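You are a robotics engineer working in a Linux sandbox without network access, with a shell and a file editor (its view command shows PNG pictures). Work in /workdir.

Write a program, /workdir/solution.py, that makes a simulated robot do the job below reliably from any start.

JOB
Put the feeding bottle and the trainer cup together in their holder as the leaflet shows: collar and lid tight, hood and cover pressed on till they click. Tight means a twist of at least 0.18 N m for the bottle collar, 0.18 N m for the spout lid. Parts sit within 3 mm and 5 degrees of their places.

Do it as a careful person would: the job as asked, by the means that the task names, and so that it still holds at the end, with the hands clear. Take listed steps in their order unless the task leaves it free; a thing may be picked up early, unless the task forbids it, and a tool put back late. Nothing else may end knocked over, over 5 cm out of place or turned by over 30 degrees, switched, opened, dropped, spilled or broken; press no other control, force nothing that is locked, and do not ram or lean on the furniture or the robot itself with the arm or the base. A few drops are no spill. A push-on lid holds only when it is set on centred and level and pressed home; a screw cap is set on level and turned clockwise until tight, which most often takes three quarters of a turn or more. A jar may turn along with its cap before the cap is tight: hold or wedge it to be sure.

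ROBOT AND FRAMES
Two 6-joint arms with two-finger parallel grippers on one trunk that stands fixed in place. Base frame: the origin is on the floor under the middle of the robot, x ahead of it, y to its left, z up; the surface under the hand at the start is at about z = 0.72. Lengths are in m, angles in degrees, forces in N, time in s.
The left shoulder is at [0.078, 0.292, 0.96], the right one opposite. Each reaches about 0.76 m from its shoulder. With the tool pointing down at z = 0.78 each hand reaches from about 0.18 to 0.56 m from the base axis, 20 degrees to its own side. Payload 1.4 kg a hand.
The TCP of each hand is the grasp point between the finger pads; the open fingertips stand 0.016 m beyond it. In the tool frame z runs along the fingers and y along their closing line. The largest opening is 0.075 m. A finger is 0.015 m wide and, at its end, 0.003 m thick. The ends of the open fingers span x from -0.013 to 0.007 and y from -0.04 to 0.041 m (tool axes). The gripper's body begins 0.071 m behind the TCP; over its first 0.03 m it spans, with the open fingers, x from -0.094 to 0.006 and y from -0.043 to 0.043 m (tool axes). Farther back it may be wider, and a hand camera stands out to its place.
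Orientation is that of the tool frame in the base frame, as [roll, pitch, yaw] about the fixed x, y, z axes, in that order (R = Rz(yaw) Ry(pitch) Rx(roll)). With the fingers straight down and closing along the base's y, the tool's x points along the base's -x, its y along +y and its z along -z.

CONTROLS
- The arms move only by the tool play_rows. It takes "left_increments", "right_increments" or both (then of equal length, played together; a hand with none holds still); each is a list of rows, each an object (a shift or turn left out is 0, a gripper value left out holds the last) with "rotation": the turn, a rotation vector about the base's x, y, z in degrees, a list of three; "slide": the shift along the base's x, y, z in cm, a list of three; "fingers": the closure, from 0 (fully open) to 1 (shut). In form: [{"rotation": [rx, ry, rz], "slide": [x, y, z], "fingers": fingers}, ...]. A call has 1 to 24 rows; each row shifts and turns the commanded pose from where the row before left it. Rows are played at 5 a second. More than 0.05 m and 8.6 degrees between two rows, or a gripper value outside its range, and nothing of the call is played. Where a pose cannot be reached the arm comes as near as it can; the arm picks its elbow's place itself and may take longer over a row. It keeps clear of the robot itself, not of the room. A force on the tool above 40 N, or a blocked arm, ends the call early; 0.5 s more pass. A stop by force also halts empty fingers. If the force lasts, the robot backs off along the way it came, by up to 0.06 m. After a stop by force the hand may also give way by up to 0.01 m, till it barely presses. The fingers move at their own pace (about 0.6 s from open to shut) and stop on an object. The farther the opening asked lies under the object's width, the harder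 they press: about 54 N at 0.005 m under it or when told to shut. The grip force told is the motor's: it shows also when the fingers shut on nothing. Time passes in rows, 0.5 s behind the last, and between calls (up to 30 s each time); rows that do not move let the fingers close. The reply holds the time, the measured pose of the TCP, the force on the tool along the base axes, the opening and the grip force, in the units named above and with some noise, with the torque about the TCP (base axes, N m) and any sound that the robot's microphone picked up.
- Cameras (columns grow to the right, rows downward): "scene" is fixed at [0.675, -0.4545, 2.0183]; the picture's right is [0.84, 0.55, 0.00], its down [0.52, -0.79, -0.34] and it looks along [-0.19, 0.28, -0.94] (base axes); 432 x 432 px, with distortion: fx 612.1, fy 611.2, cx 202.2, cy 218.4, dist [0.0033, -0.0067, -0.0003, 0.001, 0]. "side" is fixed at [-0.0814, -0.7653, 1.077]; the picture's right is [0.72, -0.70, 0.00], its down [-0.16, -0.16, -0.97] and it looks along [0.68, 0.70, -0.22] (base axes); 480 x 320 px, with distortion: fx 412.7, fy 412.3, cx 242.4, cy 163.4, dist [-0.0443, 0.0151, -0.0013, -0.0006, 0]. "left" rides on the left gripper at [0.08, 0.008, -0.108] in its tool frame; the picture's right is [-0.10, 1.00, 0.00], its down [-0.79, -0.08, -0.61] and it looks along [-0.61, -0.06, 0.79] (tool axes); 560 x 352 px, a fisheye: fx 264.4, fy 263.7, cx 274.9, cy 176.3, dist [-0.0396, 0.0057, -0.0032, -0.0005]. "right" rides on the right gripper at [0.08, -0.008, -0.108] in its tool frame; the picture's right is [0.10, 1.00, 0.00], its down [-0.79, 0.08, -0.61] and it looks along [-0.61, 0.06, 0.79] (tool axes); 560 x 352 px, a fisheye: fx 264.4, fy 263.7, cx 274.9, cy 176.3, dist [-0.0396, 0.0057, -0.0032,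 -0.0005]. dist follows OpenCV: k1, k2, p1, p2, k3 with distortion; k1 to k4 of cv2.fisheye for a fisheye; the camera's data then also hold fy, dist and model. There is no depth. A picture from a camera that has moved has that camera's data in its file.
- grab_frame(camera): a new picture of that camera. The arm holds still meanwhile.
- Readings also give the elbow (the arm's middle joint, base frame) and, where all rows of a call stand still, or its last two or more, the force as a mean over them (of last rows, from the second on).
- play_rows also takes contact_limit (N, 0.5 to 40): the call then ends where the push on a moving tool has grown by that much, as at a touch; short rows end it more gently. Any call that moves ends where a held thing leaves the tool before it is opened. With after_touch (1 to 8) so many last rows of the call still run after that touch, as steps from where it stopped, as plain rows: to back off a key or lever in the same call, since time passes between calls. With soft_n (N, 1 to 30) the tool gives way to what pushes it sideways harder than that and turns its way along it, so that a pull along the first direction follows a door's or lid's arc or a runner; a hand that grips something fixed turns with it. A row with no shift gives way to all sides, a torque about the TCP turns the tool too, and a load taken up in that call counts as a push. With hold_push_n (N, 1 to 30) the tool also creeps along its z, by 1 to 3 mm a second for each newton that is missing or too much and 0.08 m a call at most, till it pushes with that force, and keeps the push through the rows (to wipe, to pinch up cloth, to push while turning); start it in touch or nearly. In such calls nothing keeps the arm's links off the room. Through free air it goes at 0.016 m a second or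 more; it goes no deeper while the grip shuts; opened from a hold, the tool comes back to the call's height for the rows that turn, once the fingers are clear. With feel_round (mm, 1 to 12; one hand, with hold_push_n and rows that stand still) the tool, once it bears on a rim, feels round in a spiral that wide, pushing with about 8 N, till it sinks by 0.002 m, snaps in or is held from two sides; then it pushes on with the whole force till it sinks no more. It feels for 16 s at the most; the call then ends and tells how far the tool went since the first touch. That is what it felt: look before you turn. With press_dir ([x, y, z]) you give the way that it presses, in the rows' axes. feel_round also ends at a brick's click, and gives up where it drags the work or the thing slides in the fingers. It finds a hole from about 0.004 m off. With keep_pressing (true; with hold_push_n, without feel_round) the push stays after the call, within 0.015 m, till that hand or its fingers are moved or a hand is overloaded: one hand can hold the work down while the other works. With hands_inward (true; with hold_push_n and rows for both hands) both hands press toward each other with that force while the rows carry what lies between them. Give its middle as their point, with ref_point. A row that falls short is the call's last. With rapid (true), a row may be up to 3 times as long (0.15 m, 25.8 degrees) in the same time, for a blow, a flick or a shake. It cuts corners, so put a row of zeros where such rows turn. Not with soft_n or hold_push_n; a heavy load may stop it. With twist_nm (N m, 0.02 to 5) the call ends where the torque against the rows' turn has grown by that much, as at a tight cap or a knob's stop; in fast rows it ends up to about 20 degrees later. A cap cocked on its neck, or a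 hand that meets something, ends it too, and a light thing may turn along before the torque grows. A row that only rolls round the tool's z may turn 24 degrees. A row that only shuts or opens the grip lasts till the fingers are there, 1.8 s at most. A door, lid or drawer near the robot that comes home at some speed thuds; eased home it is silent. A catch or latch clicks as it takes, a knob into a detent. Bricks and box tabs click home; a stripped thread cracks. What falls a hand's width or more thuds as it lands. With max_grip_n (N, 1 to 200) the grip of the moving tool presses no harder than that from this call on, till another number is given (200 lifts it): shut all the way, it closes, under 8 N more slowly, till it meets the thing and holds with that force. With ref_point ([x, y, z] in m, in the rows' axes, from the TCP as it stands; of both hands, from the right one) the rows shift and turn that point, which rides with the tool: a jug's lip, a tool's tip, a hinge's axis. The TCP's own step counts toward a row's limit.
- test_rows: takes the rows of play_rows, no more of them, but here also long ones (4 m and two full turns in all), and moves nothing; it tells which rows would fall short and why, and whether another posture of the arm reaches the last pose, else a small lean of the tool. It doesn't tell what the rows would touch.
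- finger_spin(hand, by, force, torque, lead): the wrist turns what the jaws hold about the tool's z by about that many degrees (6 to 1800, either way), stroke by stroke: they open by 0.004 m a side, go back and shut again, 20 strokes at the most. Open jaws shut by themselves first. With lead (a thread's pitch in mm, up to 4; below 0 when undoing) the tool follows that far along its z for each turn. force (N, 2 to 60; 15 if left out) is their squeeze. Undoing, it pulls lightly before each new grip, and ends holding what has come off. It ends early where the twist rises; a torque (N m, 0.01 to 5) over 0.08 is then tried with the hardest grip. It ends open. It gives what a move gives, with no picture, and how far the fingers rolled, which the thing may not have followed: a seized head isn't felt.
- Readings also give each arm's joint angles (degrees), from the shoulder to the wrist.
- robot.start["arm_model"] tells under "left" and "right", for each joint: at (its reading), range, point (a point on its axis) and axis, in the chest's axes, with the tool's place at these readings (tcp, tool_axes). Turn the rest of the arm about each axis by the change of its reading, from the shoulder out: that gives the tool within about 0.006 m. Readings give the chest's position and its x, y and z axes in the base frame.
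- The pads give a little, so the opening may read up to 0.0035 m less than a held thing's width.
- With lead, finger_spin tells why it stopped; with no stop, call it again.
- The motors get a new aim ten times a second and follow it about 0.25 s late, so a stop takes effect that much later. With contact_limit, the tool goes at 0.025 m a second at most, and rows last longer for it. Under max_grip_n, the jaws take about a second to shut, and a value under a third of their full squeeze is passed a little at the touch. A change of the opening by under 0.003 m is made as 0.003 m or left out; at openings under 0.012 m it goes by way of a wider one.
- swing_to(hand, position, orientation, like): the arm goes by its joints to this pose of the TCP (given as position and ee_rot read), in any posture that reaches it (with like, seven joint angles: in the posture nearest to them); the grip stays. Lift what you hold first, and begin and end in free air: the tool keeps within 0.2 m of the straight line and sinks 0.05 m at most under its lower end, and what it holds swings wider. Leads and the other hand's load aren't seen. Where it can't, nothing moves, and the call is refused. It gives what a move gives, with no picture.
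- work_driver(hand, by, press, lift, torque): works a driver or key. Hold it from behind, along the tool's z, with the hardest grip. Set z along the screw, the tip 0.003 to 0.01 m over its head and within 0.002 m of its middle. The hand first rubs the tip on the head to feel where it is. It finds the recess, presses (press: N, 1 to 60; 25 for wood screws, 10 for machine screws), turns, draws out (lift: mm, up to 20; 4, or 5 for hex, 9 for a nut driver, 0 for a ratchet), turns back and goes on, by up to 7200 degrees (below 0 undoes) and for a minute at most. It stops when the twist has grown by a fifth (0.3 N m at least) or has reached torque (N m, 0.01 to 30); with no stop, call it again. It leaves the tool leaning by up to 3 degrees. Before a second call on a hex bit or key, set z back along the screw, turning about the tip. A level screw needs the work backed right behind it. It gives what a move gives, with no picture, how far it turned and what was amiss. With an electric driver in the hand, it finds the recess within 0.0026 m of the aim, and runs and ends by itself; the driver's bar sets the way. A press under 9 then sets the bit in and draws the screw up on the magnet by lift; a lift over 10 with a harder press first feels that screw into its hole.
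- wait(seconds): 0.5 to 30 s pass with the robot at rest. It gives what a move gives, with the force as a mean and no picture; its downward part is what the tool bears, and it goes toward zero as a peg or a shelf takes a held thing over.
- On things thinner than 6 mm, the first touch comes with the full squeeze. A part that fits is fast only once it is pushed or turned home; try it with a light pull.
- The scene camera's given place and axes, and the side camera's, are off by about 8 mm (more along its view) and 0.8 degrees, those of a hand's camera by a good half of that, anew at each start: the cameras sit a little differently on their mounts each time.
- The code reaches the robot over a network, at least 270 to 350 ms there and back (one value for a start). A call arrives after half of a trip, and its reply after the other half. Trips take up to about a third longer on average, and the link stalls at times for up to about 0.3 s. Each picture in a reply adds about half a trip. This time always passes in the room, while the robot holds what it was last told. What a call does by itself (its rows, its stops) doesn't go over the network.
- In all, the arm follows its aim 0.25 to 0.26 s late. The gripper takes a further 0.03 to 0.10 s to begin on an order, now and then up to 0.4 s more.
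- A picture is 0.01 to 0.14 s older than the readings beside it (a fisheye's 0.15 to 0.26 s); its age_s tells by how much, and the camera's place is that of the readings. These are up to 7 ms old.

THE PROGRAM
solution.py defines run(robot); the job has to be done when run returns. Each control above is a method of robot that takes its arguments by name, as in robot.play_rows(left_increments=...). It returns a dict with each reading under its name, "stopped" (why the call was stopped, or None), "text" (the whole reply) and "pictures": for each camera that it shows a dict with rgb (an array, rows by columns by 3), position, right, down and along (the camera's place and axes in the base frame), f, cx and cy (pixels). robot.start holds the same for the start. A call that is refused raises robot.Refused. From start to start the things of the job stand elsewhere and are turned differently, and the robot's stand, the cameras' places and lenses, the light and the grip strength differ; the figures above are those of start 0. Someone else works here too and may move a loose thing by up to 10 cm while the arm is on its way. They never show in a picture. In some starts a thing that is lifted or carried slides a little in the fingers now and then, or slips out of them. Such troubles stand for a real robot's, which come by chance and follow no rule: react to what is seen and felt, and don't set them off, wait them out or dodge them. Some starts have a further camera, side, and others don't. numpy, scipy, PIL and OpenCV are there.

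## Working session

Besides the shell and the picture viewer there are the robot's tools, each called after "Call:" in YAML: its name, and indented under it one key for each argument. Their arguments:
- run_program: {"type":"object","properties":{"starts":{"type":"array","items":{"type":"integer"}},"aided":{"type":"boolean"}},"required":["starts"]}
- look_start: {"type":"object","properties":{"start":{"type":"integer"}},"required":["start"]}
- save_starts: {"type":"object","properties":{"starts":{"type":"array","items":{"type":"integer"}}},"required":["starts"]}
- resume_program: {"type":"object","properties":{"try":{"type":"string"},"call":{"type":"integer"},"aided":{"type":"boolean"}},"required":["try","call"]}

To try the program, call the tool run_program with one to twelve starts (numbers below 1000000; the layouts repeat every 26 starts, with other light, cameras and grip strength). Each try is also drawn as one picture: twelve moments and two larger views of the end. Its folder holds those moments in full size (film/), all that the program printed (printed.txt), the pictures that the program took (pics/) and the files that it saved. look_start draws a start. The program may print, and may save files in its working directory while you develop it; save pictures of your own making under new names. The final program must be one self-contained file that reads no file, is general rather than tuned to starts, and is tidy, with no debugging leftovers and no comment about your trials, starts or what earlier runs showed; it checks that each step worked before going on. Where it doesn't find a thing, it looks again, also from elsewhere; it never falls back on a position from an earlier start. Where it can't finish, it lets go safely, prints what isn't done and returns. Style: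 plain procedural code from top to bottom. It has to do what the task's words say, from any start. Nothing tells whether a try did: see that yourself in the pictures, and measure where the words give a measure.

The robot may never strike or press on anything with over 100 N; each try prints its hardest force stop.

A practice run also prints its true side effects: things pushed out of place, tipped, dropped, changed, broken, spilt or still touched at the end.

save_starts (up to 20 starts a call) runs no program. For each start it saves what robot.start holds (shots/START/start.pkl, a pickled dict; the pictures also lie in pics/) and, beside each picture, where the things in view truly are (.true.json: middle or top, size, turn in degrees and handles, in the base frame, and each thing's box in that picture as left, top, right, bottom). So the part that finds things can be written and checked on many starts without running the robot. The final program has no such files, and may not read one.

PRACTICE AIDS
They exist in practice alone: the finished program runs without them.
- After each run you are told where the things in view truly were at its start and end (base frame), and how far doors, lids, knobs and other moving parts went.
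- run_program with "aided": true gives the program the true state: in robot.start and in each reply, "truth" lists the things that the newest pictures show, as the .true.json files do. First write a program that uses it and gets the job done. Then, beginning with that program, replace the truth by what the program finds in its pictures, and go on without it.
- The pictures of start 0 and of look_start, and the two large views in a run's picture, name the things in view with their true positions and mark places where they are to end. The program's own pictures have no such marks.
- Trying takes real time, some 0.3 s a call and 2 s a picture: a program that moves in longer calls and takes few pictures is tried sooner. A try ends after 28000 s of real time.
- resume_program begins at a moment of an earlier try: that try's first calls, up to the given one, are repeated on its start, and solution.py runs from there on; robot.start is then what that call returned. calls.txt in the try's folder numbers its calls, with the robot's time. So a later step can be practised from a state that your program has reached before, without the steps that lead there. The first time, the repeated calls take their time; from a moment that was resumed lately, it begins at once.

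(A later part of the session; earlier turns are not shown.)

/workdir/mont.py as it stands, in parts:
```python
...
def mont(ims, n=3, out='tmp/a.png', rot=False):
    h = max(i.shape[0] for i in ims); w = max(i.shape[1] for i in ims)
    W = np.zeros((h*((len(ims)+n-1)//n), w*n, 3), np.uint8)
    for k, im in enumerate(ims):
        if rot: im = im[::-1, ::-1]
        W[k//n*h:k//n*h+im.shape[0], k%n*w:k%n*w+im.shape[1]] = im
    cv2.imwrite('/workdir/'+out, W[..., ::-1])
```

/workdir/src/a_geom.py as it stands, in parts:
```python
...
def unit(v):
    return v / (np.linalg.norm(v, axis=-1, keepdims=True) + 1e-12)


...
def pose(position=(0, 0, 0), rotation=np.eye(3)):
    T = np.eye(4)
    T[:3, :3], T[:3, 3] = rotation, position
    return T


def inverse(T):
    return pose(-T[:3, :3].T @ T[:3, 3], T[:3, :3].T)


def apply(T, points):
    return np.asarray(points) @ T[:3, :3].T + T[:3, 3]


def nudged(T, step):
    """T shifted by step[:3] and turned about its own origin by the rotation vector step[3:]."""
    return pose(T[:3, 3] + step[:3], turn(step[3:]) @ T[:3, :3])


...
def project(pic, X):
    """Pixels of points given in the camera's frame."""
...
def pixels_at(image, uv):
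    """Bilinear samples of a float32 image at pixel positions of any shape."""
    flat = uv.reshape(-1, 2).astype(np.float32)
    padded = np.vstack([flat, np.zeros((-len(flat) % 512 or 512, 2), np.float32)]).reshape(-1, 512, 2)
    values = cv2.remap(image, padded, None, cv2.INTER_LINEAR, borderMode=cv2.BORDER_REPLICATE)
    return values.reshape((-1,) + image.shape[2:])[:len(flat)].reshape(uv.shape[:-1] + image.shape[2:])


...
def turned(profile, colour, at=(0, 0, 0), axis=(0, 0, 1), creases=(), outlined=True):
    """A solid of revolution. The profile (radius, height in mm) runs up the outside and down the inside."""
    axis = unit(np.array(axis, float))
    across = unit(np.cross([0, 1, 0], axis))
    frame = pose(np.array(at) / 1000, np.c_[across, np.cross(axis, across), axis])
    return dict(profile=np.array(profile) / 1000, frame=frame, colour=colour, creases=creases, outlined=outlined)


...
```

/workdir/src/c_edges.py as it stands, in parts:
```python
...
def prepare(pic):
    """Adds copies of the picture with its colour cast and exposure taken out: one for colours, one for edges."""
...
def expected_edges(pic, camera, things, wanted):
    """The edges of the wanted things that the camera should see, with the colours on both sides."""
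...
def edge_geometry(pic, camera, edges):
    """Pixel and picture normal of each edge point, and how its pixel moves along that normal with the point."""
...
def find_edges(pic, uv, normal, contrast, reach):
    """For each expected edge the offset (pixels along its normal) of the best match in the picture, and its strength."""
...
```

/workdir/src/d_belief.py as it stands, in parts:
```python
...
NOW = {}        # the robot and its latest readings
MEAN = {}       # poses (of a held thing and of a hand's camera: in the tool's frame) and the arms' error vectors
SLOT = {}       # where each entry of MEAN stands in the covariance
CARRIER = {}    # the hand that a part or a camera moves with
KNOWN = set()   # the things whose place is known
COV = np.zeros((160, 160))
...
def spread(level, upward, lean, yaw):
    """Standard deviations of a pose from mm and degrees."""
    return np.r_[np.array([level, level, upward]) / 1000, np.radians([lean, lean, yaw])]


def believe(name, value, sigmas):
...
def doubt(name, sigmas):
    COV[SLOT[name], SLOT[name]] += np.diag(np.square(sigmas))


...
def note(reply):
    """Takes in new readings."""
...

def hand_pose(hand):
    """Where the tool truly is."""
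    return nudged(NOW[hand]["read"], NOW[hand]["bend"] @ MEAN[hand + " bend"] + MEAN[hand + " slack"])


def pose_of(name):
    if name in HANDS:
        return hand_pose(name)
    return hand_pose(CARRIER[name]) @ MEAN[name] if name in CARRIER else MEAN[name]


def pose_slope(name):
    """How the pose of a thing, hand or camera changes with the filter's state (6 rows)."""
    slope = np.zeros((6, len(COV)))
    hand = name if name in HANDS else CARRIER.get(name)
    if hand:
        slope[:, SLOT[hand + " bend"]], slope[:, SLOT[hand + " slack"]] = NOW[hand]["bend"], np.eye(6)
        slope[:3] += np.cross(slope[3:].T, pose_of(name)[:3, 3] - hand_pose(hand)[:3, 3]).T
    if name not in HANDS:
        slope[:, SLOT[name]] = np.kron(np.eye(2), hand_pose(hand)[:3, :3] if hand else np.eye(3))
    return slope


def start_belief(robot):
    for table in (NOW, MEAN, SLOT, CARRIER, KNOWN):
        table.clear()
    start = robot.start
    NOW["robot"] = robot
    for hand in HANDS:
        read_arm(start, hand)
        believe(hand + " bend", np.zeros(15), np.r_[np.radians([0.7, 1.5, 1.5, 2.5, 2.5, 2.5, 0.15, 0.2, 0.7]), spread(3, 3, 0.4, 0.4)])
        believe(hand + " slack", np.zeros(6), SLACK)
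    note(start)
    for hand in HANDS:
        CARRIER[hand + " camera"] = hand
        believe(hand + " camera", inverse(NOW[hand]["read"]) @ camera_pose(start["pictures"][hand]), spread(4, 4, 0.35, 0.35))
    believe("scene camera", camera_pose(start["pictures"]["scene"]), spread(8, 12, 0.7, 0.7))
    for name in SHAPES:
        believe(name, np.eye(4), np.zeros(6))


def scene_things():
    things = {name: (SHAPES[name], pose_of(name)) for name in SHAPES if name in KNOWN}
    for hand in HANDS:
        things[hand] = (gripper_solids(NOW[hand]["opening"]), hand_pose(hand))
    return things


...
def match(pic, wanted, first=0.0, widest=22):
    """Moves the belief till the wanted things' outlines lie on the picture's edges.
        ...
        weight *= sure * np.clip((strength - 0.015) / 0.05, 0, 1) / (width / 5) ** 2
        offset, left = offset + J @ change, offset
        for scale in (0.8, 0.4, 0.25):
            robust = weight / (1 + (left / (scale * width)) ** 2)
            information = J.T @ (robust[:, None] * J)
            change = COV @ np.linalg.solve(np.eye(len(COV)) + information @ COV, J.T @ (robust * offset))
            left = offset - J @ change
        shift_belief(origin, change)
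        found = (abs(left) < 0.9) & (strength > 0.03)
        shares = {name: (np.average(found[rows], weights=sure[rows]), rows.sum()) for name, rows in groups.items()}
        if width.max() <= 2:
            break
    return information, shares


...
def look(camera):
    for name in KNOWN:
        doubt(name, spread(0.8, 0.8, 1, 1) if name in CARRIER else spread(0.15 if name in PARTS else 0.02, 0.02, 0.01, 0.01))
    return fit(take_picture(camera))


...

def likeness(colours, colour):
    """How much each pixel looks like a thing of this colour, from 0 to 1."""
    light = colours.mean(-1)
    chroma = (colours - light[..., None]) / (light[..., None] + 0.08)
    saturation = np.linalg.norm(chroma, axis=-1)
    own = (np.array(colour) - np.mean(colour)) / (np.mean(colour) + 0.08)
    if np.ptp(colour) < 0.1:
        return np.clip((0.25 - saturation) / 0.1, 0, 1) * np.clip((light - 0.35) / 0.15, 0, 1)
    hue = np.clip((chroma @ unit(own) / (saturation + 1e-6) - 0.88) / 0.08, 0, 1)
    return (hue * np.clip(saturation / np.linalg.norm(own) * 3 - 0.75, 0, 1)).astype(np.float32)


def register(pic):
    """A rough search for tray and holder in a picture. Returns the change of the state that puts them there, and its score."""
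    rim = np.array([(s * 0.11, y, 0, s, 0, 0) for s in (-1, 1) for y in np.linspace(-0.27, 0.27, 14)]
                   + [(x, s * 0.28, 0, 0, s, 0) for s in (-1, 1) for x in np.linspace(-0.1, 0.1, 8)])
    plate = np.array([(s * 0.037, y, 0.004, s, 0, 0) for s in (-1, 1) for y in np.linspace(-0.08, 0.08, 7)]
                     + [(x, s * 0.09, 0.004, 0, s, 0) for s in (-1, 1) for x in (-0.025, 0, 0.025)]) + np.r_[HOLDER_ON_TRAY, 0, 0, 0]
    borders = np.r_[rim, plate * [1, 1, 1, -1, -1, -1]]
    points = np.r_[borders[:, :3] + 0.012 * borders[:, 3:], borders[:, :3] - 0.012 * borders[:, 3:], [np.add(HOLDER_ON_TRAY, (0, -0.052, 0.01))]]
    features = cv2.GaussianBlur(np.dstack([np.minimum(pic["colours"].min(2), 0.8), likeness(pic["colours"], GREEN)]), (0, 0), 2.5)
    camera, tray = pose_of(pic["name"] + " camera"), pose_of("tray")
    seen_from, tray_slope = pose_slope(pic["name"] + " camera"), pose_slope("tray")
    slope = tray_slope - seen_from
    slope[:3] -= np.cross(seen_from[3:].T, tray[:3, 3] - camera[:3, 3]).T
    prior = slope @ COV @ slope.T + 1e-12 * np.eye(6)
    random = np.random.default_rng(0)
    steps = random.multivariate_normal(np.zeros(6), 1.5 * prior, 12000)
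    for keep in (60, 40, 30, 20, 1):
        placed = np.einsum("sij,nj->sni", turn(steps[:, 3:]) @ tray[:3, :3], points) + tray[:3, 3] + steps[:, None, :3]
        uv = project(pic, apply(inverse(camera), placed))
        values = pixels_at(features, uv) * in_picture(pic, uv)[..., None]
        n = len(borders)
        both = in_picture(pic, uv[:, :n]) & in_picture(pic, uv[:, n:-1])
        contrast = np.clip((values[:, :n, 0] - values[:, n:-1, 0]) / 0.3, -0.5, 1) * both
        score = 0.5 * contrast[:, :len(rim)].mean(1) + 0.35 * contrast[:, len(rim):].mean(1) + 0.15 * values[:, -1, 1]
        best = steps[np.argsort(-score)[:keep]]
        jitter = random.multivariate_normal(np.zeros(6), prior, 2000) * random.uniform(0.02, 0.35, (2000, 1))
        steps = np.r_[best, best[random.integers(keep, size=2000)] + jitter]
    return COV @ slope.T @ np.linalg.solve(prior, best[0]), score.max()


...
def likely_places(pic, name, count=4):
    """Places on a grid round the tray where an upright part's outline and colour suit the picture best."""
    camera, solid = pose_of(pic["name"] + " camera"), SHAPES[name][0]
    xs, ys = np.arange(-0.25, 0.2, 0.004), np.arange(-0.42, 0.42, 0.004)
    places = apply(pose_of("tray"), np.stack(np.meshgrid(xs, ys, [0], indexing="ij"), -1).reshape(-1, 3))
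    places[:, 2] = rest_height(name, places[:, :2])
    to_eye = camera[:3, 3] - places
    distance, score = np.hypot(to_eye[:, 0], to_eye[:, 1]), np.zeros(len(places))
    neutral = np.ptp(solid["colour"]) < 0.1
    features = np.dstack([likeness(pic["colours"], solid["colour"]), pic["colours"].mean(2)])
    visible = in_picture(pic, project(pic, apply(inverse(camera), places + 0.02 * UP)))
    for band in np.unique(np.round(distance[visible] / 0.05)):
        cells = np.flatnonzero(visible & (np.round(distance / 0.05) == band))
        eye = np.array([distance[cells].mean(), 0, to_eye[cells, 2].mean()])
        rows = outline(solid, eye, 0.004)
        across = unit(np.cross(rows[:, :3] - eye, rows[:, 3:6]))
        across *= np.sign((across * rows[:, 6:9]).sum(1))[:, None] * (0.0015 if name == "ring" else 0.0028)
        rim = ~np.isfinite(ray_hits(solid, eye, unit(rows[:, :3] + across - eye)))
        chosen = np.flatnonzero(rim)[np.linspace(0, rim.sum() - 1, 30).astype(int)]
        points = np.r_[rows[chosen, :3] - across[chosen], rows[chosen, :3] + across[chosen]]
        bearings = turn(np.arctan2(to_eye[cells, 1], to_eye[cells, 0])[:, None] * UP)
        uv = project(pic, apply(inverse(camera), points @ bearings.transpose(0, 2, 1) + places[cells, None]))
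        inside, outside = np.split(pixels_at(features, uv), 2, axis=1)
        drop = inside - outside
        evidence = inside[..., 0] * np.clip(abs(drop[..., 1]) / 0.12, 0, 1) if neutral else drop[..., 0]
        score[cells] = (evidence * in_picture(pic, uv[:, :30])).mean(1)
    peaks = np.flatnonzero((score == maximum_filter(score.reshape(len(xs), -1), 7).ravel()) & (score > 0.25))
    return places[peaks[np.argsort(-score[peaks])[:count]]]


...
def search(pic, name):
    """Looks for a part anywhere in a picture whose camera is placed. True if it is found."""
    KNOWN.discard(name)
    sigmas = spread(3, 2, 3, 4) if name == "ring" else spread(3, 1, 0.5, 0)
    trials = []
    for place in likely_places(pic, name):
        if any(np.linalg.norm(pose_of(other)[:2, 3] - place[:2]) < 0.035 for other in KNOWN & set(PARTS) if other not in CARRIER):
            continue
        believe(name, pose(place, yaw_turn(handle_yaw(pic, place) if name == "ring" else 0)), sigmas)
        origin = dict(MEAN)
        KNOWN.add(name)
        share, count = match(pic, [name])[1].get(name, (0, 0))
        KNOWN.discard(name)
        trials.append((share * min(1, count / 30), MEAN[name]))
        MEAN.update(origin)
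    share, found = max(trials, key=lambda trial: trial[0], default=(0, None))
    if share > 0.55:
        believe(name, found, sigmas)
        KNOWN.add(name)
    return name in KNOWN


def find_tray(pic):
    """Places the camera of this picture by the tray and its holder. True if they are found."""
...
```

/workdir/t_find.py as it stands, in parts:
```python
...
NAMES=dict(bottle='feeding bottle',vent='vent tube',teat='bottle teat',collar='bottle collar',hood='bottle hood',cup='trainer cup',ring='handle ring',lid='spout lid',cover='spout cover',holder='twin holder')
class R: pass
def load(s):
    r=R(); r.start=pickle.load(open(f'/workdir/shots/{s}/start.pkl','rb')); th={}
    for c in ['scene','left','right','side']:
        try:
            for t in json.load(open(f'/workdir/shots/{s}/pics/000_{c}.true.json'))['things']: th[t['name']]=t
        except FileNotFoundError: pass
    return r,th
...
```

```bash
cd /workdir; cat t_find.py base.py probe2.py mont.py; sed -n 1,80p off.py; ls runs/007_start7 runs/007_start7/pics | head -60
```

```text
import pickle, sys, json, time, glob
for f in sorted(glob.glob('/workdir/src/[a-d]_*.py')): exec(compile(open(f).read(),f,'exec'))
np.set_printoptions(suppress=True, linewidth=200, precision=2)
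NAMES=dict(bottle='feeding bottle',vent='vent tube',teat='bottle teat',collar='bottle collar',hood='bottle hood',cup='trainer cup',ring='handle ring',lid='spout lid',cover='spout cover',holder='twin holder')
class R: pass
def load(s):
    r=R(); r.start=pickle.load(open(f'/workdir/shots/{s}/start.pkl','rb')); th={}
    for c in ['scene','left','right','side']:
        try:
            for t in json.load(open(f'/workdir/shots/{s}/pics/000_{c}.true.json'))['things']: th[t['name']]=t
        except FileNotFoundError: pass
    return r,th
if __name__=='__main__':
  for s in range(int(sys.argv[1]),int(sys.argv[2])):
    r,th=load(s); t=time.time(); start_belief(r); out=[]
    H=np.array(th['feeding bottle']['centre'][:2])-[.082,.148]
    for c in ('scene','left','right'):
        pic=prepare(dict(r.start['pictures'][c],name=c))
        ok=find_tray(pic); o=f'{c}:{int(ok)}'
        if ok and c!='scene':
            for n in PARTS:
                if n not in KNOWN: search(pic,n)
            fit(pic)
        out.append(o)
    e0=MEAN['holder'][:2,3]-H
    er={n:np.linalg.norm((inverse(MEAN['holder'])@MEAN[n])[:2,3]-(th[NAMES[n]]['centre'][:2]-H))*1e3 for n in PARTS if n in KNOWN}
    print(s,*out,(e0*1e3).round(0),round(yaw_of(MEAN['holder']),1),'miss',[n for n in PARTS if n not in KNOWN],'big',{n:round(v,1) for n,v in er.items() if v>2},round(time.time()-t))
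import numpy as np, cv2, pickle, time
from scipy.spatial.transform import Rotation as Rot

def pose(r, h):
    return np.array(r[h+'_position']), Rot.from_euler('xyz', r[h+'_ee_rot'], degrees=True).as_matrix()

DOWN = np.diag([-1., 1., -1.])
def Rz(a): return Rot.from_euler('z', a, degrees=True).as_matrix()
def Ry(a): return Rot.from_euler('y', a, degrees=True).as_matrix()
def Rx(a): return Rot.from_euler('x', a, degrees=True).as_matrix()

def rows_to(p0, R0, p1, R1, step=0.04, astep=8, fingers=None):
    rv = Rot.from_matrix(R1 @ R0.T).as_rotvec(degrees=True)
    n = max(1, int(np.ceil(max(np.linalg.norm(p1-p0)/step, np.linalg.norm(rv)/astep))))
    rows = [dict(slide=((p1-p0)*100/n).tolist(), rotation=(rv/n).tolist()) for _ in range(n)]
    if fingers is not None:
        for q in rows: q['fingers'] = fingers
    return rows

class Bot:
    def __init__(s, robot):
        s.robot = robot; s.r = robot.start; s.log = []
        s.cmd = {h: pose(s.r, h) for h in ('left', 'right')}
        s.truth = {t['name']: t for t in robot.start.get('truth', [])}
    def go(s, h, p, R=None, step=0.04, fingers=None, still=2, quiet=False, **k):
        p0, R0 = s.cmd[h]
        R = R0 if R is None else R
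        p = np.array(p, float)
        rows = rows_to(p0, R0, p, R, step=step, fingers=fingers) + [{}]*still
        for i in range(0, len(rows), 24):
            s.r = s.robot.play_rows(**{h+'_increments': rows[i:i+24]}, **k)
            if s.r['stopped']: break
        s.cmd[h] = (p, R)
        r = s.r
        if not quiet and (r["stopped"] or "reach" in r["text"]): print(h, 'cmd', np.round(p, 4), 'at', r[h+'_position'], r[h+'_ee_rot'], 'F', r[h+'_wrist_force'], r[h+'_opening'], r['stopped'])
    def snap(s, h, tag=''):
        g = s.robot.grab_frame(camera=h)
        s.log.append(dict(r={k: v for k, v in s.r.items() if k != 'pictures'}, cam=h, pic=g['pictures'][h], truth=g.get('truth'), tag=tag))
        for t in g.get('truth', []): s.truth[t['name']] = t
        return g['pictures'][h]
    def save(s):
        pickle.dump(dict(start=dict(s.robot.start), log=s.log), open('log.pkl', 'wb'))
def tool(yaw, tilt): return Rz(yaw) @ Ry(-tilt) @ DOWN
def run(robot):
    b = Bot(robot)
    H = np.array(b.truth['feeding bottle']['centre']) - [.082, .148, 0]; H[2] = 0
    b.go('right', [0.27, -0.42, 0.97], DOWN)
    out = []
    for h, sg in (('left', 1), ('right', -1)):
        for f, p, R in ((0,[-.05,.12,.93],tool(0,10)), (.3,[-.0,.2,.92],tool(-sg*30,20)), (.55,[0,.02,.92],tool(-sg*50,25)), (.8,[0,.05,.92],tool(sg*10,35)), (1,[-.05,.15,.9],tool(sg*35,15)), (.4,[-.07,.05,.86],tool(-sg*20,20)),(.15,[0,.05,.9],tool(-sg*20,20))):
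            b.go(h, H + np.array(p)*[1,sg,1], R, fingers=f, still=4); b.snap(h)
        if h == 'left':
            for ax in range(3):
                seq = [1]*5 + [-1]*8
                tr = []
                for s in seq:
                    p, R = b.cmd[h]; b.go(h, p + np.eye(3)[ax]*s*.0015, still=0)
                    tr.append((np.array(b.r[h+'_position']) - b.cmd[h][0])[ax]*1000)
                print(ax, np.round(tr, 1).tolist())
        b.go(h, [0.27, sg*0.42, 0.97], DOWN)
    b.save()
import sys, pickle, numpy as np, cv2
def mont(ims, n=3, out='tmp/a.png', rot=False):
    h = max(i.shape[0] for i in ims); w = max(i.shape[1] for i in ims)
    W = np.zeros((h*((len(ims)+n-1)//n), w*n, 3), np.uint8)
    for k, im in enumerate(ims):
        if rot: im = im[::-1, ::-1]
        W[k//n*h:k//n*h+im.shape[0], k%n*w:k%n*w+im.shape[1]] = im
    cv2.imwrite('/workdir/'+out, W[..., ::-1])
import pickle, sys
exec(open('/workdir/src/a_geom.py').read())
exec(open('/workdir/shapes0.py').read())
exec(open('/workdir/src/c_edges.py').read())
from mont import mont
BACKDROP = (0.9, 0.88, 0.86)
np.set_printoptions(suppress=True, linewidth=200, precision=3)
def finger(side, opening):
    pts = [(7,0,16),(-13,0,16),(7,3,16),(-13,3,16),(7,0,-71),(-50,0,-71),(7,30,-55),(-50,30,-71)]
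    return block([(x, side*(y+opening*500), z) for x,y,z in pts], (.25,.25,.25), False)
def hand_solids(op): return [finger(1,op),finger(-1,op),box((-94,12),(-60,60),(-110,-58),(.25,.25,.25),False)]
def tool_of(r, h): return pose(r[h+'_position'], Rotation.from_euler('xyz', r[h+'_ee_rot'], degrees=True).as_matrix())
def prep(pic):
    pic['image'] = pic['rgb'].astype(np.float32)/255
def world(H):
    return {n: (SHAPES[n], pose(np.array([H[0],H[1],.725]) + np.array(LAY[n])/1000)) for n in SHAPES}
def draw(pic, camera, things, wanted=None, k=2, meas=None, crop=None):
    im = cv2.resize(pic['rgb'], None, fx=k, fy=k, interpolation=cv2.INTER_CUBIC)
    e = expected_edges(pic, camera, things, wanted or list(things))
    uv, n, g = edge_geometry(pic, camera, e)
    for p, c in zip(uv, e['contrast']):
        q = (p+.5)*k-.5
        cv2.circle(im, (int(q[0]*16), int(q[1]*16)), 16, (255,0,0) if np.linalg.norm(c) > .12 else (255,255,0), -1, cv2.LINE_AA, 4)
    return im
def fit_cam(pic, camera, things, wanted, reaches=(20,14,10,6,4,2.5,2)):
    for reach in reaches:
        e = expected_edges(pic, camera, things, wanted)
        uv, n, g = edge_geometry(pic, camera, e)
        off, st = find_edges(pic, uv, n, e['contrast'], reach)
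        w0 = np.clip(st/.04, 0, 1)*(np.where(np.linalg.norm(e['contrast'],axis=1) > .12, 1, .3*(reach < 5)))
        Jc = -np.c_[g, np.cross(e['points']-camera[:3,3], g)]
        x = np.zeros(6)
        for sc in (reach, reach/2, reach/4, reach/5):
            w = w0/(1+((off-Jc@x)/sc)**2)
            x = np.linalg.solve(Jc.T@(w[:,None]*Jc) + np.diag([1/.003**2]*3+[1/.05**2]*3)*reach**2/4, Jc.T@(w*off))
        camera = nudged(camera, x)
    res = off-Jc@x
    return camera, np.median(abs(res[w0>.5])), np.mean(abs(res[w0>0])<1)
runs/007_start7:
calls.txt
film
film.png
log.pkl
pics
printed.txt
solution.py

runs/007_start7/pics:
000_left.json
000_left.png
000_right.json
000_right.png
000_scene.json
000_scene.png
000_side.json
000_side.png
003_left.json
003_left.png
006_left.json
006_left.png
008_left.json
008_left.png
011_left.json
011_left.png
013_left.json
013_left.png
016_left.json
016_left.png
018_left.json
018_left.png
069_right.json
069_right.png
072_right.json
072_right.png
074_right.json
074_right.png
077_right.json
077_right.png
079_right.json
079_right.png
082_right.json
082_right.png
084_right.json
084_right.png
```

View /workdir/start0/pics/000_scene.png

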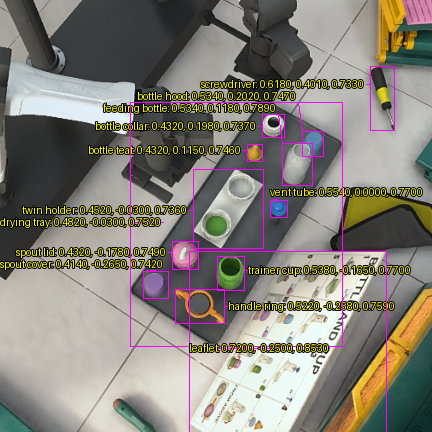

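View /workdir/start0/pics/000_side.png

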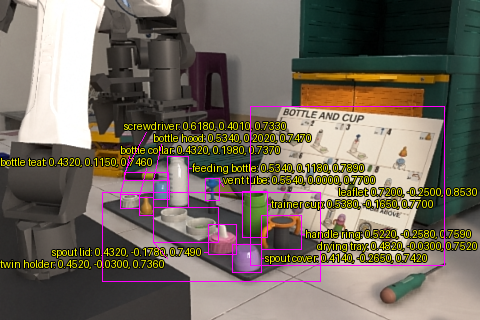

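```bash
cd /workdir; cat > t_log.py <<'EOF'
from t_find import *
from mont import mont
def overlay(pic, k=2):
    im = cv2.resize(pic['rgb'], None, fx=k, fy=k, interpolation=cv2.INTER_CUBIC)
    cam = pose_of(pic['name']+' camera'); th = scene_things()
    e = expected_edges(pic, cam, th, [n for n in th if n not in HANDS or n == pic['name']])
    if len(e['points']):
        uv, n, g = edge_geometry(pic, cam, e)
        for p, c in zip(uv, e['contrast']):
            q = (p+.5)*k-.5
            cv2.circle(im, (int(q[0]*16), int(q[1]*16)), 14, (255,0,0) if np.linalg.norm(c) > .12 else (255,255,0), -1, cv2.LINE_AA, 4)
    return im
if __name__=='__main__':
  for run in sys.argv[1:]:
    L = pickle.load(open(f'/workdir/runs/{run}/log.pkl','rb'))
    r = R(); r.start = L['start']; th = {t['name']: t for t in r.start['truth']}
    for e in L['log']:
        for t in e['truth']: th.setdefault(t['name'], t)
    H = np.array(th['feeding bottle']['centre'][:2])-[.082,.148]
    ims = []
    for e in L['log']:
        start_belief(r); t = time.time()
        ok0 = find_tray(prepare(dict(r.start['pictures']['scene'], name='scene')))
        note(e['r']); pic = prepare(dict(e['pic'], name=e['cam']))
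        ok = find_tray(pic)
        if ok:
            for n in PARTS: search(pic, n)
            conf = fit(pic)
        er={n:np.linalg.norm((inverse(MEAN['holder'])@MEAN[n])[:2,3]-(th[NAMES[n]]['centre'][:2]-H))*1e3 for n in PARTS if n in KNOWN}
        print(run, e['cam'], ok0, ok, 'miss', [n for n in PARTS if n not in KNOWN], 'big', {n:round(float(v),1) for n,v in er.items() if v>1.5}, round(time.time()-t,1), flush=True)
        ims.append(overlay(pic,1))
    mont(ims, 3, f'tmp/{run}.png', True)
EOF
python3 t_log.py 007_start7 & python3 t_log.py 007_start9 > tmp/o2.txt; wait; cat tmp/o2.txt
```

```text
007_start7 left True True miss [] big {'vent': 1.7, 'cover': 3.1} 8.8
007_start7 left True True miss ['vent', 'collar', 'cover'] big {'cup': 2.1, 'ring': 1.9} 10.5
007_start7 left True True miss ['teat', 'collar', 'hood', 'cover'] big {'bottle': 478.3, 'ring': 16.4} 6.9
007_start7 left True True miss ['teat', 'cover'] big {'vent': 1.6, 'cup': 1.7} 10.5
007_start7 left True True miss ['ring', 'lid', 'cover'] big {} 9.8
007_start7 left True True miss [] big {'cover': 2.5} 9.9
007_start7 left True False miss ['bottle', 'vent', 'teat', 'collar', 'hood', 'cup', 'ring', 'lid', 'cover'] big {} 2.0
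007_start7 right True True miss ['vent', 'cover'] big {} 9.5
007_start7 right True True miss ['hood', 'cover'] big {'bottle': 1.7, 'vent': 1.7, 'collar': 2.4} 9.7
007_start7 right True True miss ['cup', 'ring', 'lid', 'cover'] big {'hood': 1.6} 7.5
007_start7 right True False miss ['bottle', 'vent', 'teat', 'collar', 'hood', 'cup', 'ring', 'lid', 'cover'] big {} 2.1
007_start7 right True True miss ['bottle', 'teat', 'collar', 'hood', 'cover'] big {} 7.5
007_start7 right True True miss ['cover'] big {'bottle': 247.1, 'vent': 1.6, 'collar': 2.2} 3.5
007_start7 right True True miss ['lid', 'cover'] big {'bottle': 1.9} 3.2
007_start9 left True True miss ['cover'] big {} 9.1
007_start9 left True True miss ['vent', 'cover'] big {'collar': 294.8, 'cup': 2.0, 'ring': 1.9} 11.9
007_start9 left True False miss ['bottle', 'vent', 'teat', 'collar', 'hood', 'cup', 'ring', 'lid', 'cover'] big {} 2.0
007_start9 left True True miss ['teat', 'collar', 'lid', 'cover'] big {'ring': 18.8} 6.4
007_start9 left True True miss ['cup', 'ring', 'lid', 'cover'] big {} 5.1
007_start9 left True True miss ['cover'] big {'ring': 19.0, 'lid': 1.5} 12.3
007_start9 left True True miss ['teat', 'cover'] big {'collar': 417.0} 10.2
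007_start9 right True True miss ['vent', 'cover'] big {} 9.6
007_start9 right True False miss ['bottle', 'vent', 'teat', 'collar', 'hood', 'cup', 'ring', 'lid', 'cover'] big {} 2.8
007_start9 right True True miss ['bottle', 'hood', 'ring', 'lid', 'cover'] big {'cup': 2.0} 7.4
007_start9 right True False miss ['bottle', 'vent', 'teat', 'collar', 'hood', 'cup', 'ring', 'lid', 'cover'] big {} 1.4
007_start9 right True False miss ['bottle', 'vent', 'teat', 'collar', 'hood', 'cup', 'ring', 'lid', 'cover'] big {} 2.5
007_start9 right True False miss ['bottle', 'vent', 'teat', 'collar', 'hood', 'cup', 'ring', 'lid', 'cover'] big {} 2.4
007_start9 right True True miss ['lid', 'cover'] big {} 10.1
```

View /workdir/tmp/007_start9.png

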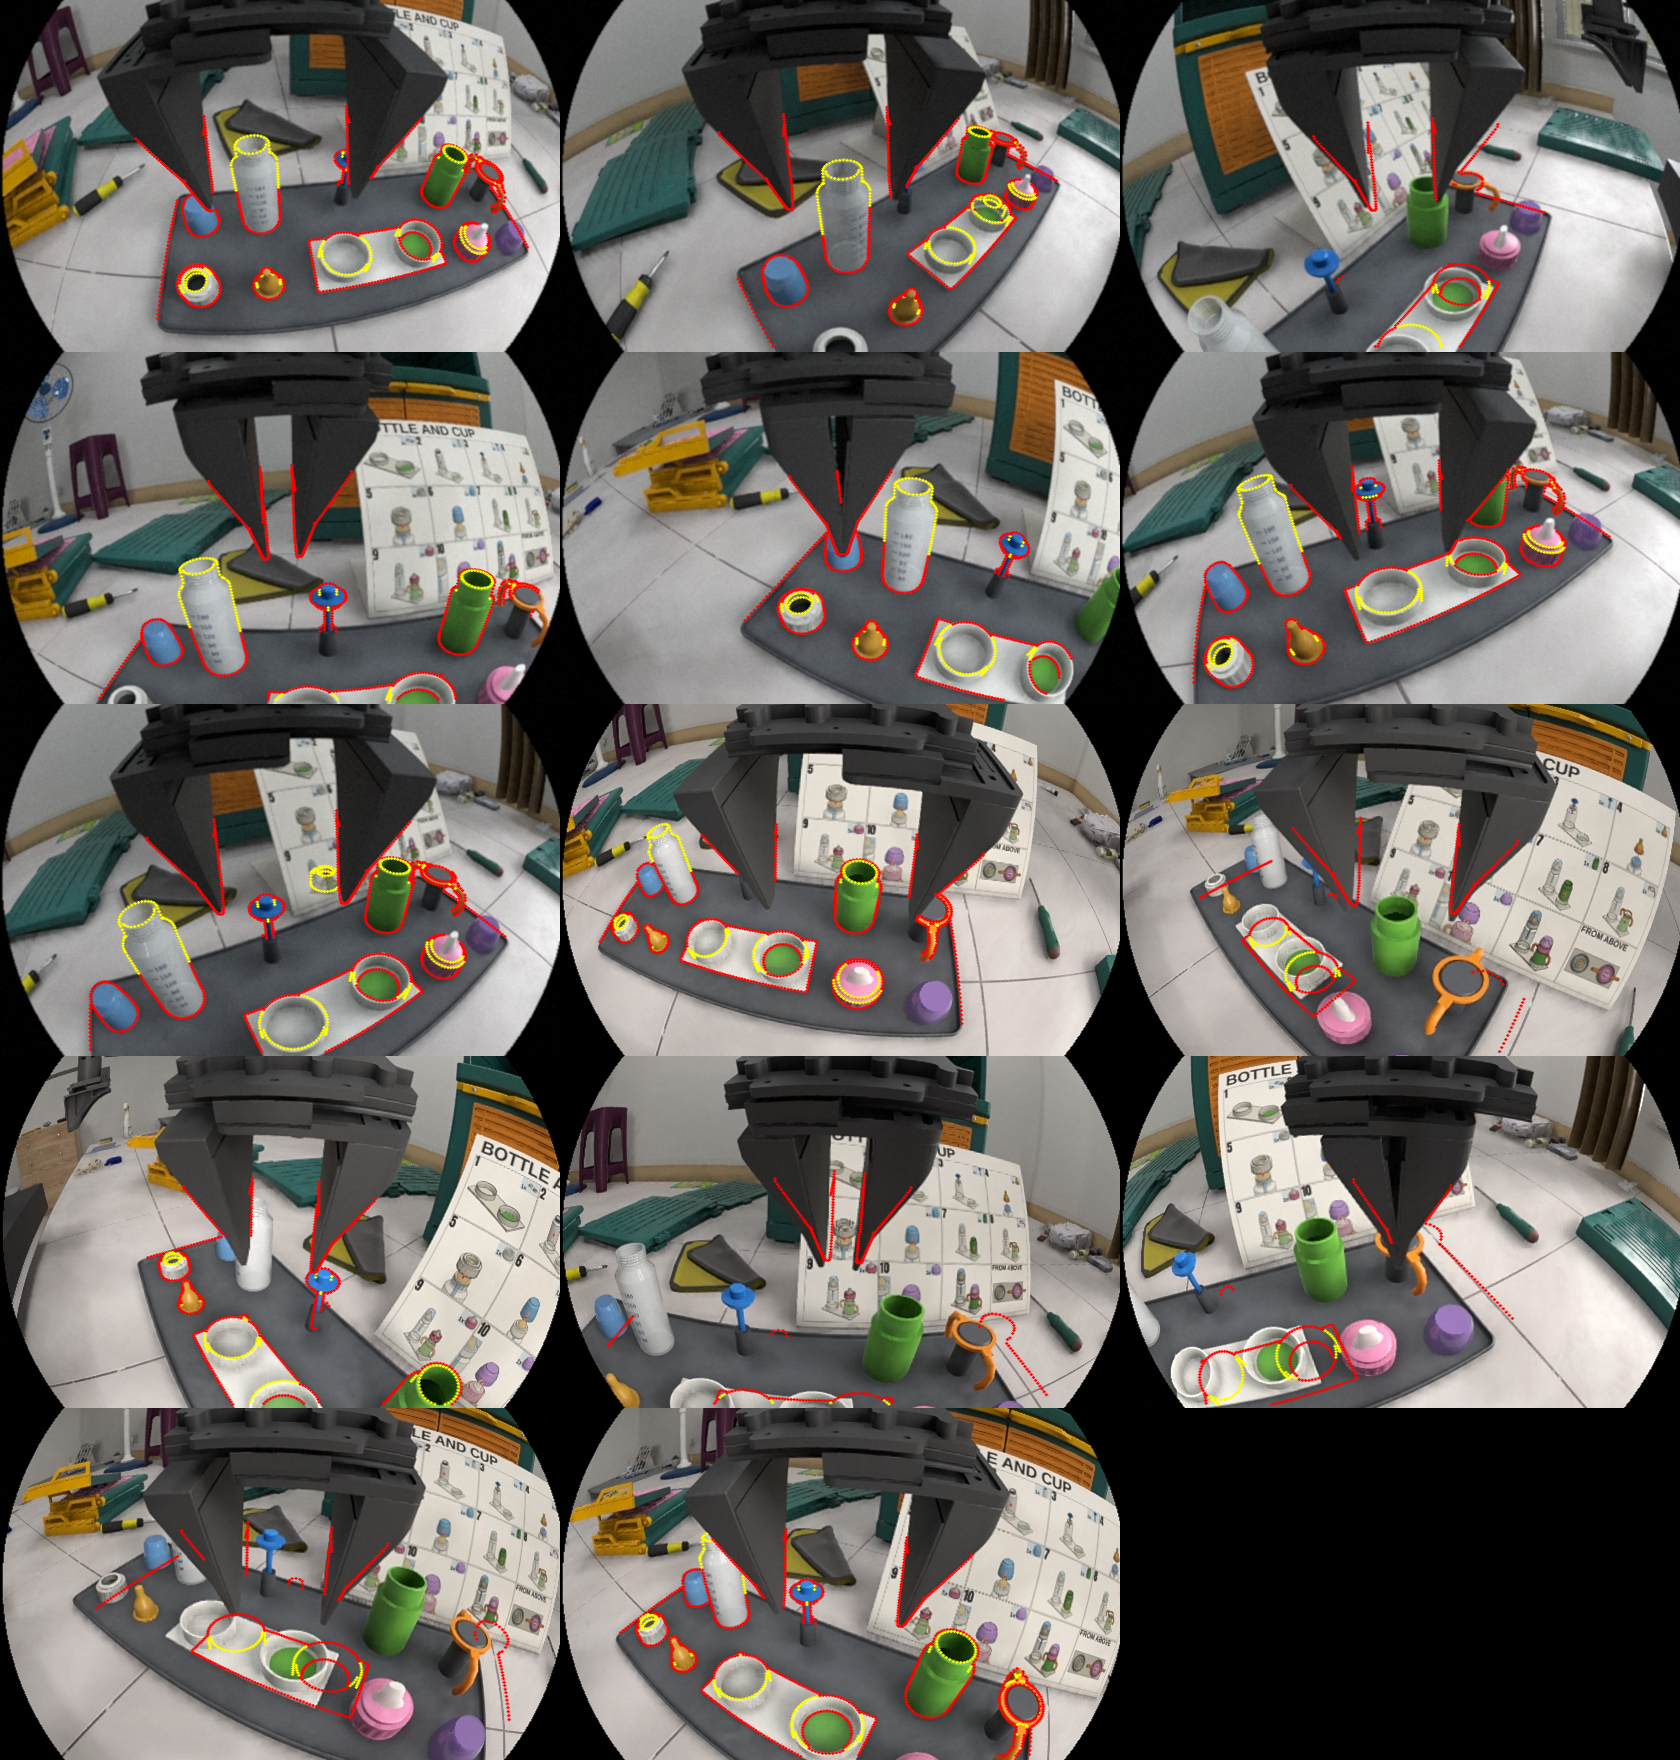

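```bash
cd /workdir; sed -i 's/across = unit(np.cross(\[0, 1, 0\], axis))/across = unit(np.cross([0.6, 0.8, 0], axis))/' src/a_geom.py
cat > t_col.py <<'EOF'
from t_find import *
# colours of parts over many starts, sampled via the true boxes
import collections
for n in ['cover','hood','vent','teat','ring','lid','cup']:
    out=[]
    for s in range(0,40):
        r,th=load(s)
        for c in ('left','right'):
            tj={t['name']:t for t in json.load(open(f'/workdir/shots/{s}/pics/000_{c}.true.json'))['things']}
            t=tj.get(NAMES[n])
            if not t or 'box' not in t: continue
            pic=prepare(dict(r.start['pictures'][c],name=c))
            l,tp,rr,b=[int(v) for v in t['box']]
            l,tp=max(l-20,0),max(tp-20,0)
            col=pic['colours'][tp:b+20,l:rr+20].reshape(-1,3)
            if not len(col): continue
            light=col.mean(1); ch=(col-light[:,None])/(light[:,None]+.08); sat=np.linalg.norm(ch,axis=1)
            own=np.array(SHAPES[n][0]['colour']); own=(own-own.mean())/(own.mean()+.08)
            m=(ch@unit(own)/(sat+1e-6)>.9)&(sat>.2)&(light>.15)
            if m.sum()>150: out.append(np.r_[np.median(col[m],0),np.median(sat[m]),np.linalg.norm(own), np.median(likeness(col[m],SHAPES[n][0]['colour']))])
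    out=np.array(out); print(n,len(out),SHAPES[n][0]['colour'],'\n',np.percentile(out,[5,50,95],axis=0))
EOF
python3 t_col.py
```

```text
cover 75 (0.66, 0.45, 0.85) 
 [[0.41 0.33 0.51 0.23 0.39 1.  ]
 [0.5  0.41 0.63 0.26 0.39 1.  ]
 [0.75 0.6  0.92 0.28 0.39 1.  ]]
hood 68 (0.36, 0.56, 0.8) 
 [[0.3  0.42 0.55 0.32 0.48 1.  ]
 [0.35 0.5  0.67 0.36 0.48 1.  ]
 [0.48 0.65 0.84 0.39 0.48 1.  ]]
vent 33 (0.12, 0.38, 0.76) 
 [[0.18 0.37 0.57 0.37 0.91 0.48]
 [0.25 0.44 0.66 0.51 0.91 0.92]
 [0.32 0.5  0.77 0.69 0.91 1.  ]]
teat 66 (0.8, 0.52, 0.17) 
 [[0.53 0.41 0.2  0.48 0.77 1.  ]
 [0.64 0.5  0.26 0.54 0.77 1.  ]
 [0.76 0.59 0.3  0.57 0.77 1.  ]]
ring 61 (1.0, 0.52, 0.14) 
 [[0.61 0.41 0.23 0.34 0.96 0.31]
 [0.7  0.47 0.28 0.51 0.96 0.82]
 [0.84 0.61 0.41 0.6  0.96 1.  ]]
lid 79 (0.95, 0.47, 0.66) 
 [[0.47 0.29 0.37 0.26 0.44 1.  ]
 [0.72 0.44 0.57 0.28 0.44 1.  ]
 [0.9  0.59 0.74 0.3  0.44 1.  ]]
cup 77 (0.3, 0.62, 0.17) 
 [[0.25 0.41 0.17 0.46 0.74 1.  ]
 [0.29 0.47 0.19 0.5  0.74 1.  ]
 [0.35 0.56 0.24 0.53 0.74 1.  ]]
```

```bash
cd /workdir; cat > t_dbg.py <<'EOF'
from t_log import *
run, i, n = sys.argv[1], int(sys.argv[2]), sys.argv[3]
L = pickle.load(open(f'/workdir/runs/{run}/log.pkl','rb'))
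r = R(); r.start = L['start']; th = {t['name']: t for t in r.start['truth']}
e = L['log'][i]
start_belief(r); find_tray(prepare(dict(r.start['pictures']['scene'], name='scene')))
note(e['r']); pic = prepare(dict(e['pic'], name=e['cam'])); print(find_tray(pic))
H = np.array(th['feeding bottle']['centre'][:2])-[.082,.148]
print((th[NAMES[n]]['centre'][:2]-H)*1e3)
for p in likely_places(pic, n):
    print('cand', apply(inverse(MEAN['holder']), p)*1e3)
    believe(n, pose(p), spread(3,1,.5,0)); KNOWN.add(n); o=dict(MEAN)
    print(match(pic,[n])[1], (inverse(MEAN['holder'])@MEAN[n])[:3,3]*1e3)
    im=overlay(pic,4); uv=project(pic,apply(inverse(pose_of(pic['name']+' camera')),p)).astype(int)*4
    mont([im[max(0,uv[1]-300):uv[1]+200,max(0,uv[0]-300):uv[0]+300]],1,rot=True); break
EOF
python3 t_dbg.py 007_start9 7 cover
```

```text
True
[ -38. -235.]
cand [ -35.62 -235.59    0.  ]
{'cover': (np.float64(0.5517241379310345), np.int64(58))} [ -37.87 -234.9    -0.53]
```

View /workdir/tmp/a.png

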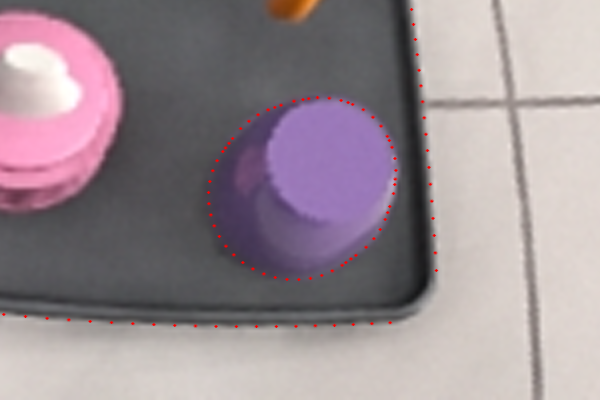

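```bash
cd /workdir; cat >> t_dbg.py <<'EOF'
cam=pose_of(pic['name']+' camera'); ed=expected_edges(pic,cam,scene_things(),[n]); uv,nr,g=edge_geometry(pic,cam,ed)
off,st=find_edges(pic,uv,nr,ed['contrast'],2)
print(np.c_[ed['tag'],np.degrees(np.arctan2(nr[:,1],nr[:,0])),off,st*10][::2])
EOF
python3 t_dbg.py 007_start9 7 cover
```

```text
True
[ -38. -235.]
cand [ -35.62 -235.59    0.  ]
{'cover': (np.float64(0.5517241379310345), np.int64(58))} [ -37.87 -234.9    -0.53]
[[   1.17   36.91    2.06    0.01]
 [   1.83   36.7     1.36    0.21]
 [   1.5  -125.86   -0.31    1.2 ]
 [   2.25   70.1     1.66    0.09]
 [   2.25 -160.75   -0.15    3.2 ]
 [   3.25   82.07   -1.3     2.57]
 [   3.25 -174.1     0.32    4.14]
 [   4.5   109.57   -0.12    2.39]
 [   1.    -45.82   -1.4     0.35]
 [   1.    -61.46   -2.2     0.28]
 [   1.    -77.01    2.31    0.05]
 [   1.    -92.63    0.39    0.38]
 [   1.   -108.42   -0.18    0.63]
 [   1.   -124.48   -0.48    0.97]
 [   1.     27.56    0.5     0.01]
 [   1.     10.96   -0.13    0.08]
 [   1.     -5.6    -2.36    0.24]
 [   1.    -21.92   -1.93    0.35]
 [   1.    -37.92   -0.37    0.34]
 [   2.   -141.33    0.05    1.46]
 [   2.   -157.8    -0.48    2.44]
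 [   2.     59.69    0.71    0.32]
 [   2.     43.66    0.96    0.32]
 [   3.     77.43   -1.81    2.85]
 [   4.    170.45    0.42    3.21]
 [   4.    105.36   -0.15    2.46]
 [   4.     86.8    -0.95    2.59]
 [   5.    142.86   -0.1     2.58]
 [   5.    122.32   -0.1     2.39]]
```

```bash
cd /workdir; df -h . | tail -1; python3 - <<'EOF'
import re
p='src/d_belief.py'; s=open(p).read()
a=s.index('def hand_pose(hand):'); b=s.index('def start_belief')
s=s[:a]+'''def pose_of(name):
    """Where a thing, a camera or a hand's tool truly is."""
    if name in HANDS:
        return nudged(NOW[name]["read"], NOW[name]["bend"] @ MEAN[name + " bend"] + MEAN[name + " slack"])
    return pose_of(CARRIER[name]) @ MEAN[name] if name in CARRIER else MEAN[name]


def pose_slope(name):
    """How that pose changes with the filter's state (6 rows)."""
    slope, frame = np.zeros((6, len(COV))), np.eye(4)
    if name in HANDS:
        slope[:, SLOT[name + " bend"]], slope[:, SLOT[name + " slack"]] = NOW[name]["bend"], np.eye(6)
        return slope
    if name in CARRIER:
        slope, frame = pose_slope(CARRIER[name]), pose_of(CARRIER[name])
        slope[:3] += np.cross(slope[3:].T, frame[:3, :3] @ MEAN[name][:3, 3]).T
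    slope[:, SLOT[name]] = np.kron(np.eye(2), frame[:3, :3])
    return slope


def attach(name, carrier, sigmas):
    """From now on the part moves with this hand or thing (None: with nothing)."""
    T, slope, frame = pose_of(name), pose_slope(name), pose_of(carrier) if carrier else np.eye(4)
    CARRIER.pop(name, None)
    MEAN[name] = inverse(frame) @ T
    if carrier:
        CARRIER[name] = carrier
        carried = pose_slope(name)
        carried[:, SLOT[name]] = 0
        slope -= carried
    change = np.eye(len(COV))
    change[SLOT[name]] = np.kron(np.eye(2), frame[:3, :3].T) @ slope
    COV[:] = change @ COV @ change.T
    doubt(name, sigmas)


'''+s[b:]
s=s.replace('hand_pose(hand))','pose_of(hand))')
s=s.replace('''        found = (abs(left) < 0.9) & (strength > 0.03)
''','''        found = (abs(left) < 0.9) & (strength > 0.03) | colour_steps(pic, uv, normal, edges["colour"])
''')
s=s.replace('''        doubt(name, spread(0.8, 0.8, 1, 1) if name in CARRIER else spread(0.15 if name in PARTS else 0.02, 0.02, 0.01, 0.01))''',
'''        doubt(name, spread(0.8, 0.8, 1, 1) if CARRIER.get(name) in HANDS else spread(0.15 if name in PARTS else 0.02, 0.02, 0.01, 0.01))''')
a=s.index('def likeness'); b=s.index('def register')
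s=s[:a]+s[b:]
s=s.replace('''        if any(np.linalg.norm(pose_of(other)[:2, 3] - place[:2]) < 0.035 for other in KNOWN & set(PARTS) if other not in CARRIER):
            continue
''','''        if any(np.linalg.norm(pose_of(other)[:2, 3] - place[:2]) < 0.035 for other in KNOWN & set(PARTS) if other not in CARRIER):
            continue
        if (abs(apply(inverse(pose_of("holder")), place)[:2]) < (0.045, 0.1)).all():
            continue
''')
s=s.replace('''    KNOWN.discard(name)
    sigmas =''','''    KNOWN.discard(name)
    CARRIER.pop(name, None)
    sigmas =''')
s=s.replace('np.arange(-0.25, 0.2, 0.004)','np.arange(-0.25, 0.13, 0.004)')
open(p,'w').write(s)
p='src/c_edges.py'; s=open(p).read()
s+='''

def likeness(colours, colour):
    """How much each pixel looks like a thing of this colour, from 0 to 1."""
    light = colours.mean(-1)
    chroma = (colours - light[..., None]) / (light[..., None] + 0.08)
    saturation = np.linalg.norm(chroma, axis=-1)
    own = (np.array(colour) - np.mean(colour)) / (np.mean(colour) + 0.08)
    if np.ptp(colour) < 0.1:
        return np.clip((0.25 - saturation) / 0.1, 0, 1) * np.clip((light - 0.35) / 0.15, 0, 1)
    hue = np.clip((chroma @ unit(own) / (saturation + 1e-6) - 0.88) / 0.08, 0, 1)
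    return (hue * np.clip(saturation / np.linalg.norm(own) * 3 - 0.75, 0, 1)).astype(np.float32)


def colour_steps(pic, uv, normal, colours):
    """Where the thing's own colour ends at the expected edge, though its brightness may not change."""
    steps = np.zeros(len(uv), bool)
    for colour in np.unique(colours[np.ptp(colours, axis=1) > 0.1], axis=0):
        rows = (colours == colour).all(1)
        inside, outside = (likeness(pixels_at(pic["colours"], uv[rows] + side * normal[rows]), colour) for side in (-2.5, 2.5))
        steps[rows] = inside - outside > 0.5
    return steps
'''
open(p,'w').write(s)
EOF
python3 t_log.py 007_start7 & python3 t_log.py 007_start9 > tmp/o2.txt; wait; cat tmp/o2.txt
```

```text
/dev/vda        252G  1.9G   80G   3% /
007_start7 left True True miss [] big {'ring': 15.3, 'cover': 2.7} 13.1
007_start7 left True True miss ['vent', 'collar'] big {'hood': 1.8, 'ring': 2.2, 'lid': 1.8} 9.3
007_start7 left True True miss ['bottle', 'teat', 'collar', 'hood'] big {'vent': 1.5, 'ring': 15.8, 'cover': 4.6} 7.3
007_start7 left True True miss ['teat', 'cover'] big {'vent': 3.0, 'ring': 15.5} 6.8
007_start7 left True True miss ['ring', 'lid', 'cover'] big {} 7.4
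007_start7 left True True miss [] big {'ring': 19.1, 'cover': 3.1} 5.3
007_start7 left True True miss ['teat', 'collar'] big {'cover': 3.9} 7.4
007_start7 right True True miss ['vent'] big {} 12.3
007_start7 right True True miss ['collar', 'hood', 'cover'] big {'bottle': 3.6} 8.6
007_start7 right True True miss ['cup', 'ring', 'lid', 'cover'] big {'hood': 1.8} 5.3
007_start7 right True False miss ['bottle', 'vent', 'teat', 'collar', 'hood', 'cup', 'ring', 'lid', 'cover'] big {} 3.3
007_start7 right True True miss ['bottle', 'collar', 'hood', 'ring'] big {'teat': 391.1, 'cover': 2.9} 5.5
007_start7 right True True miss ['bottle'] big {'vent': 2.0, 'collar': 2.3, 'ring': 8.5, 'cover': 2.5} 6.2
007_start7 right True True miss ['lid', 'cover'] big {'bottle': 2.0} 3.0
007_start9 left True True miss [] big {} 13.3
007_start9 left True True miss ['vent', 'collar'] big {'ring': 26.1, 'lid': 1.8, 'cover': 1.5} 8.2
007_start9 left True True miss ['bottle', 'teat', 'collar', 'hood'] big {} 4.1
007_start9 left True True miss ['collar', 'lid', 'cover'] big {'teat': 463.0, 'ring': 22.3} 8.9
007_start9 left True True miss ['cup', 'ring', 'lid', 'cover'] big {} 3.7
007_start9 left True True miss [] big {'ring': 22.4, 'lid': 1.5} 4.2
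007_start9 left True True miss ['teat', 'collar', 'cover'] big {} 7.4
007_start9 right True True miss ['vent'] big {'bottle': 1.6} 8.0
007_start9 right True True miss ['hood', 'cover'] big {'bottle': 6.0} 10.0
007_start9 right True True miss ['cup', 'ring', 'lid', 'cover'] big {'bottle': 2.4, 'hood': 2.2} 3.7
007_start9 right True False miss ['bottle', 'vent', 'teat', 'collar', 'hood', 'cup', 'ring', 'lid', 'cover'] big {} 1.9
007_start9 right True True miss ['bottle', 'collar', 'hood', 'ring'] big {'teat': 391.0} 7.3
007_start9 right True True miss ['bottle'] big {'cover': 1.6} 7.4
007_start9 right True True miss ['lid', 'cover'] big {'bottle': 1.7} 8.1
```

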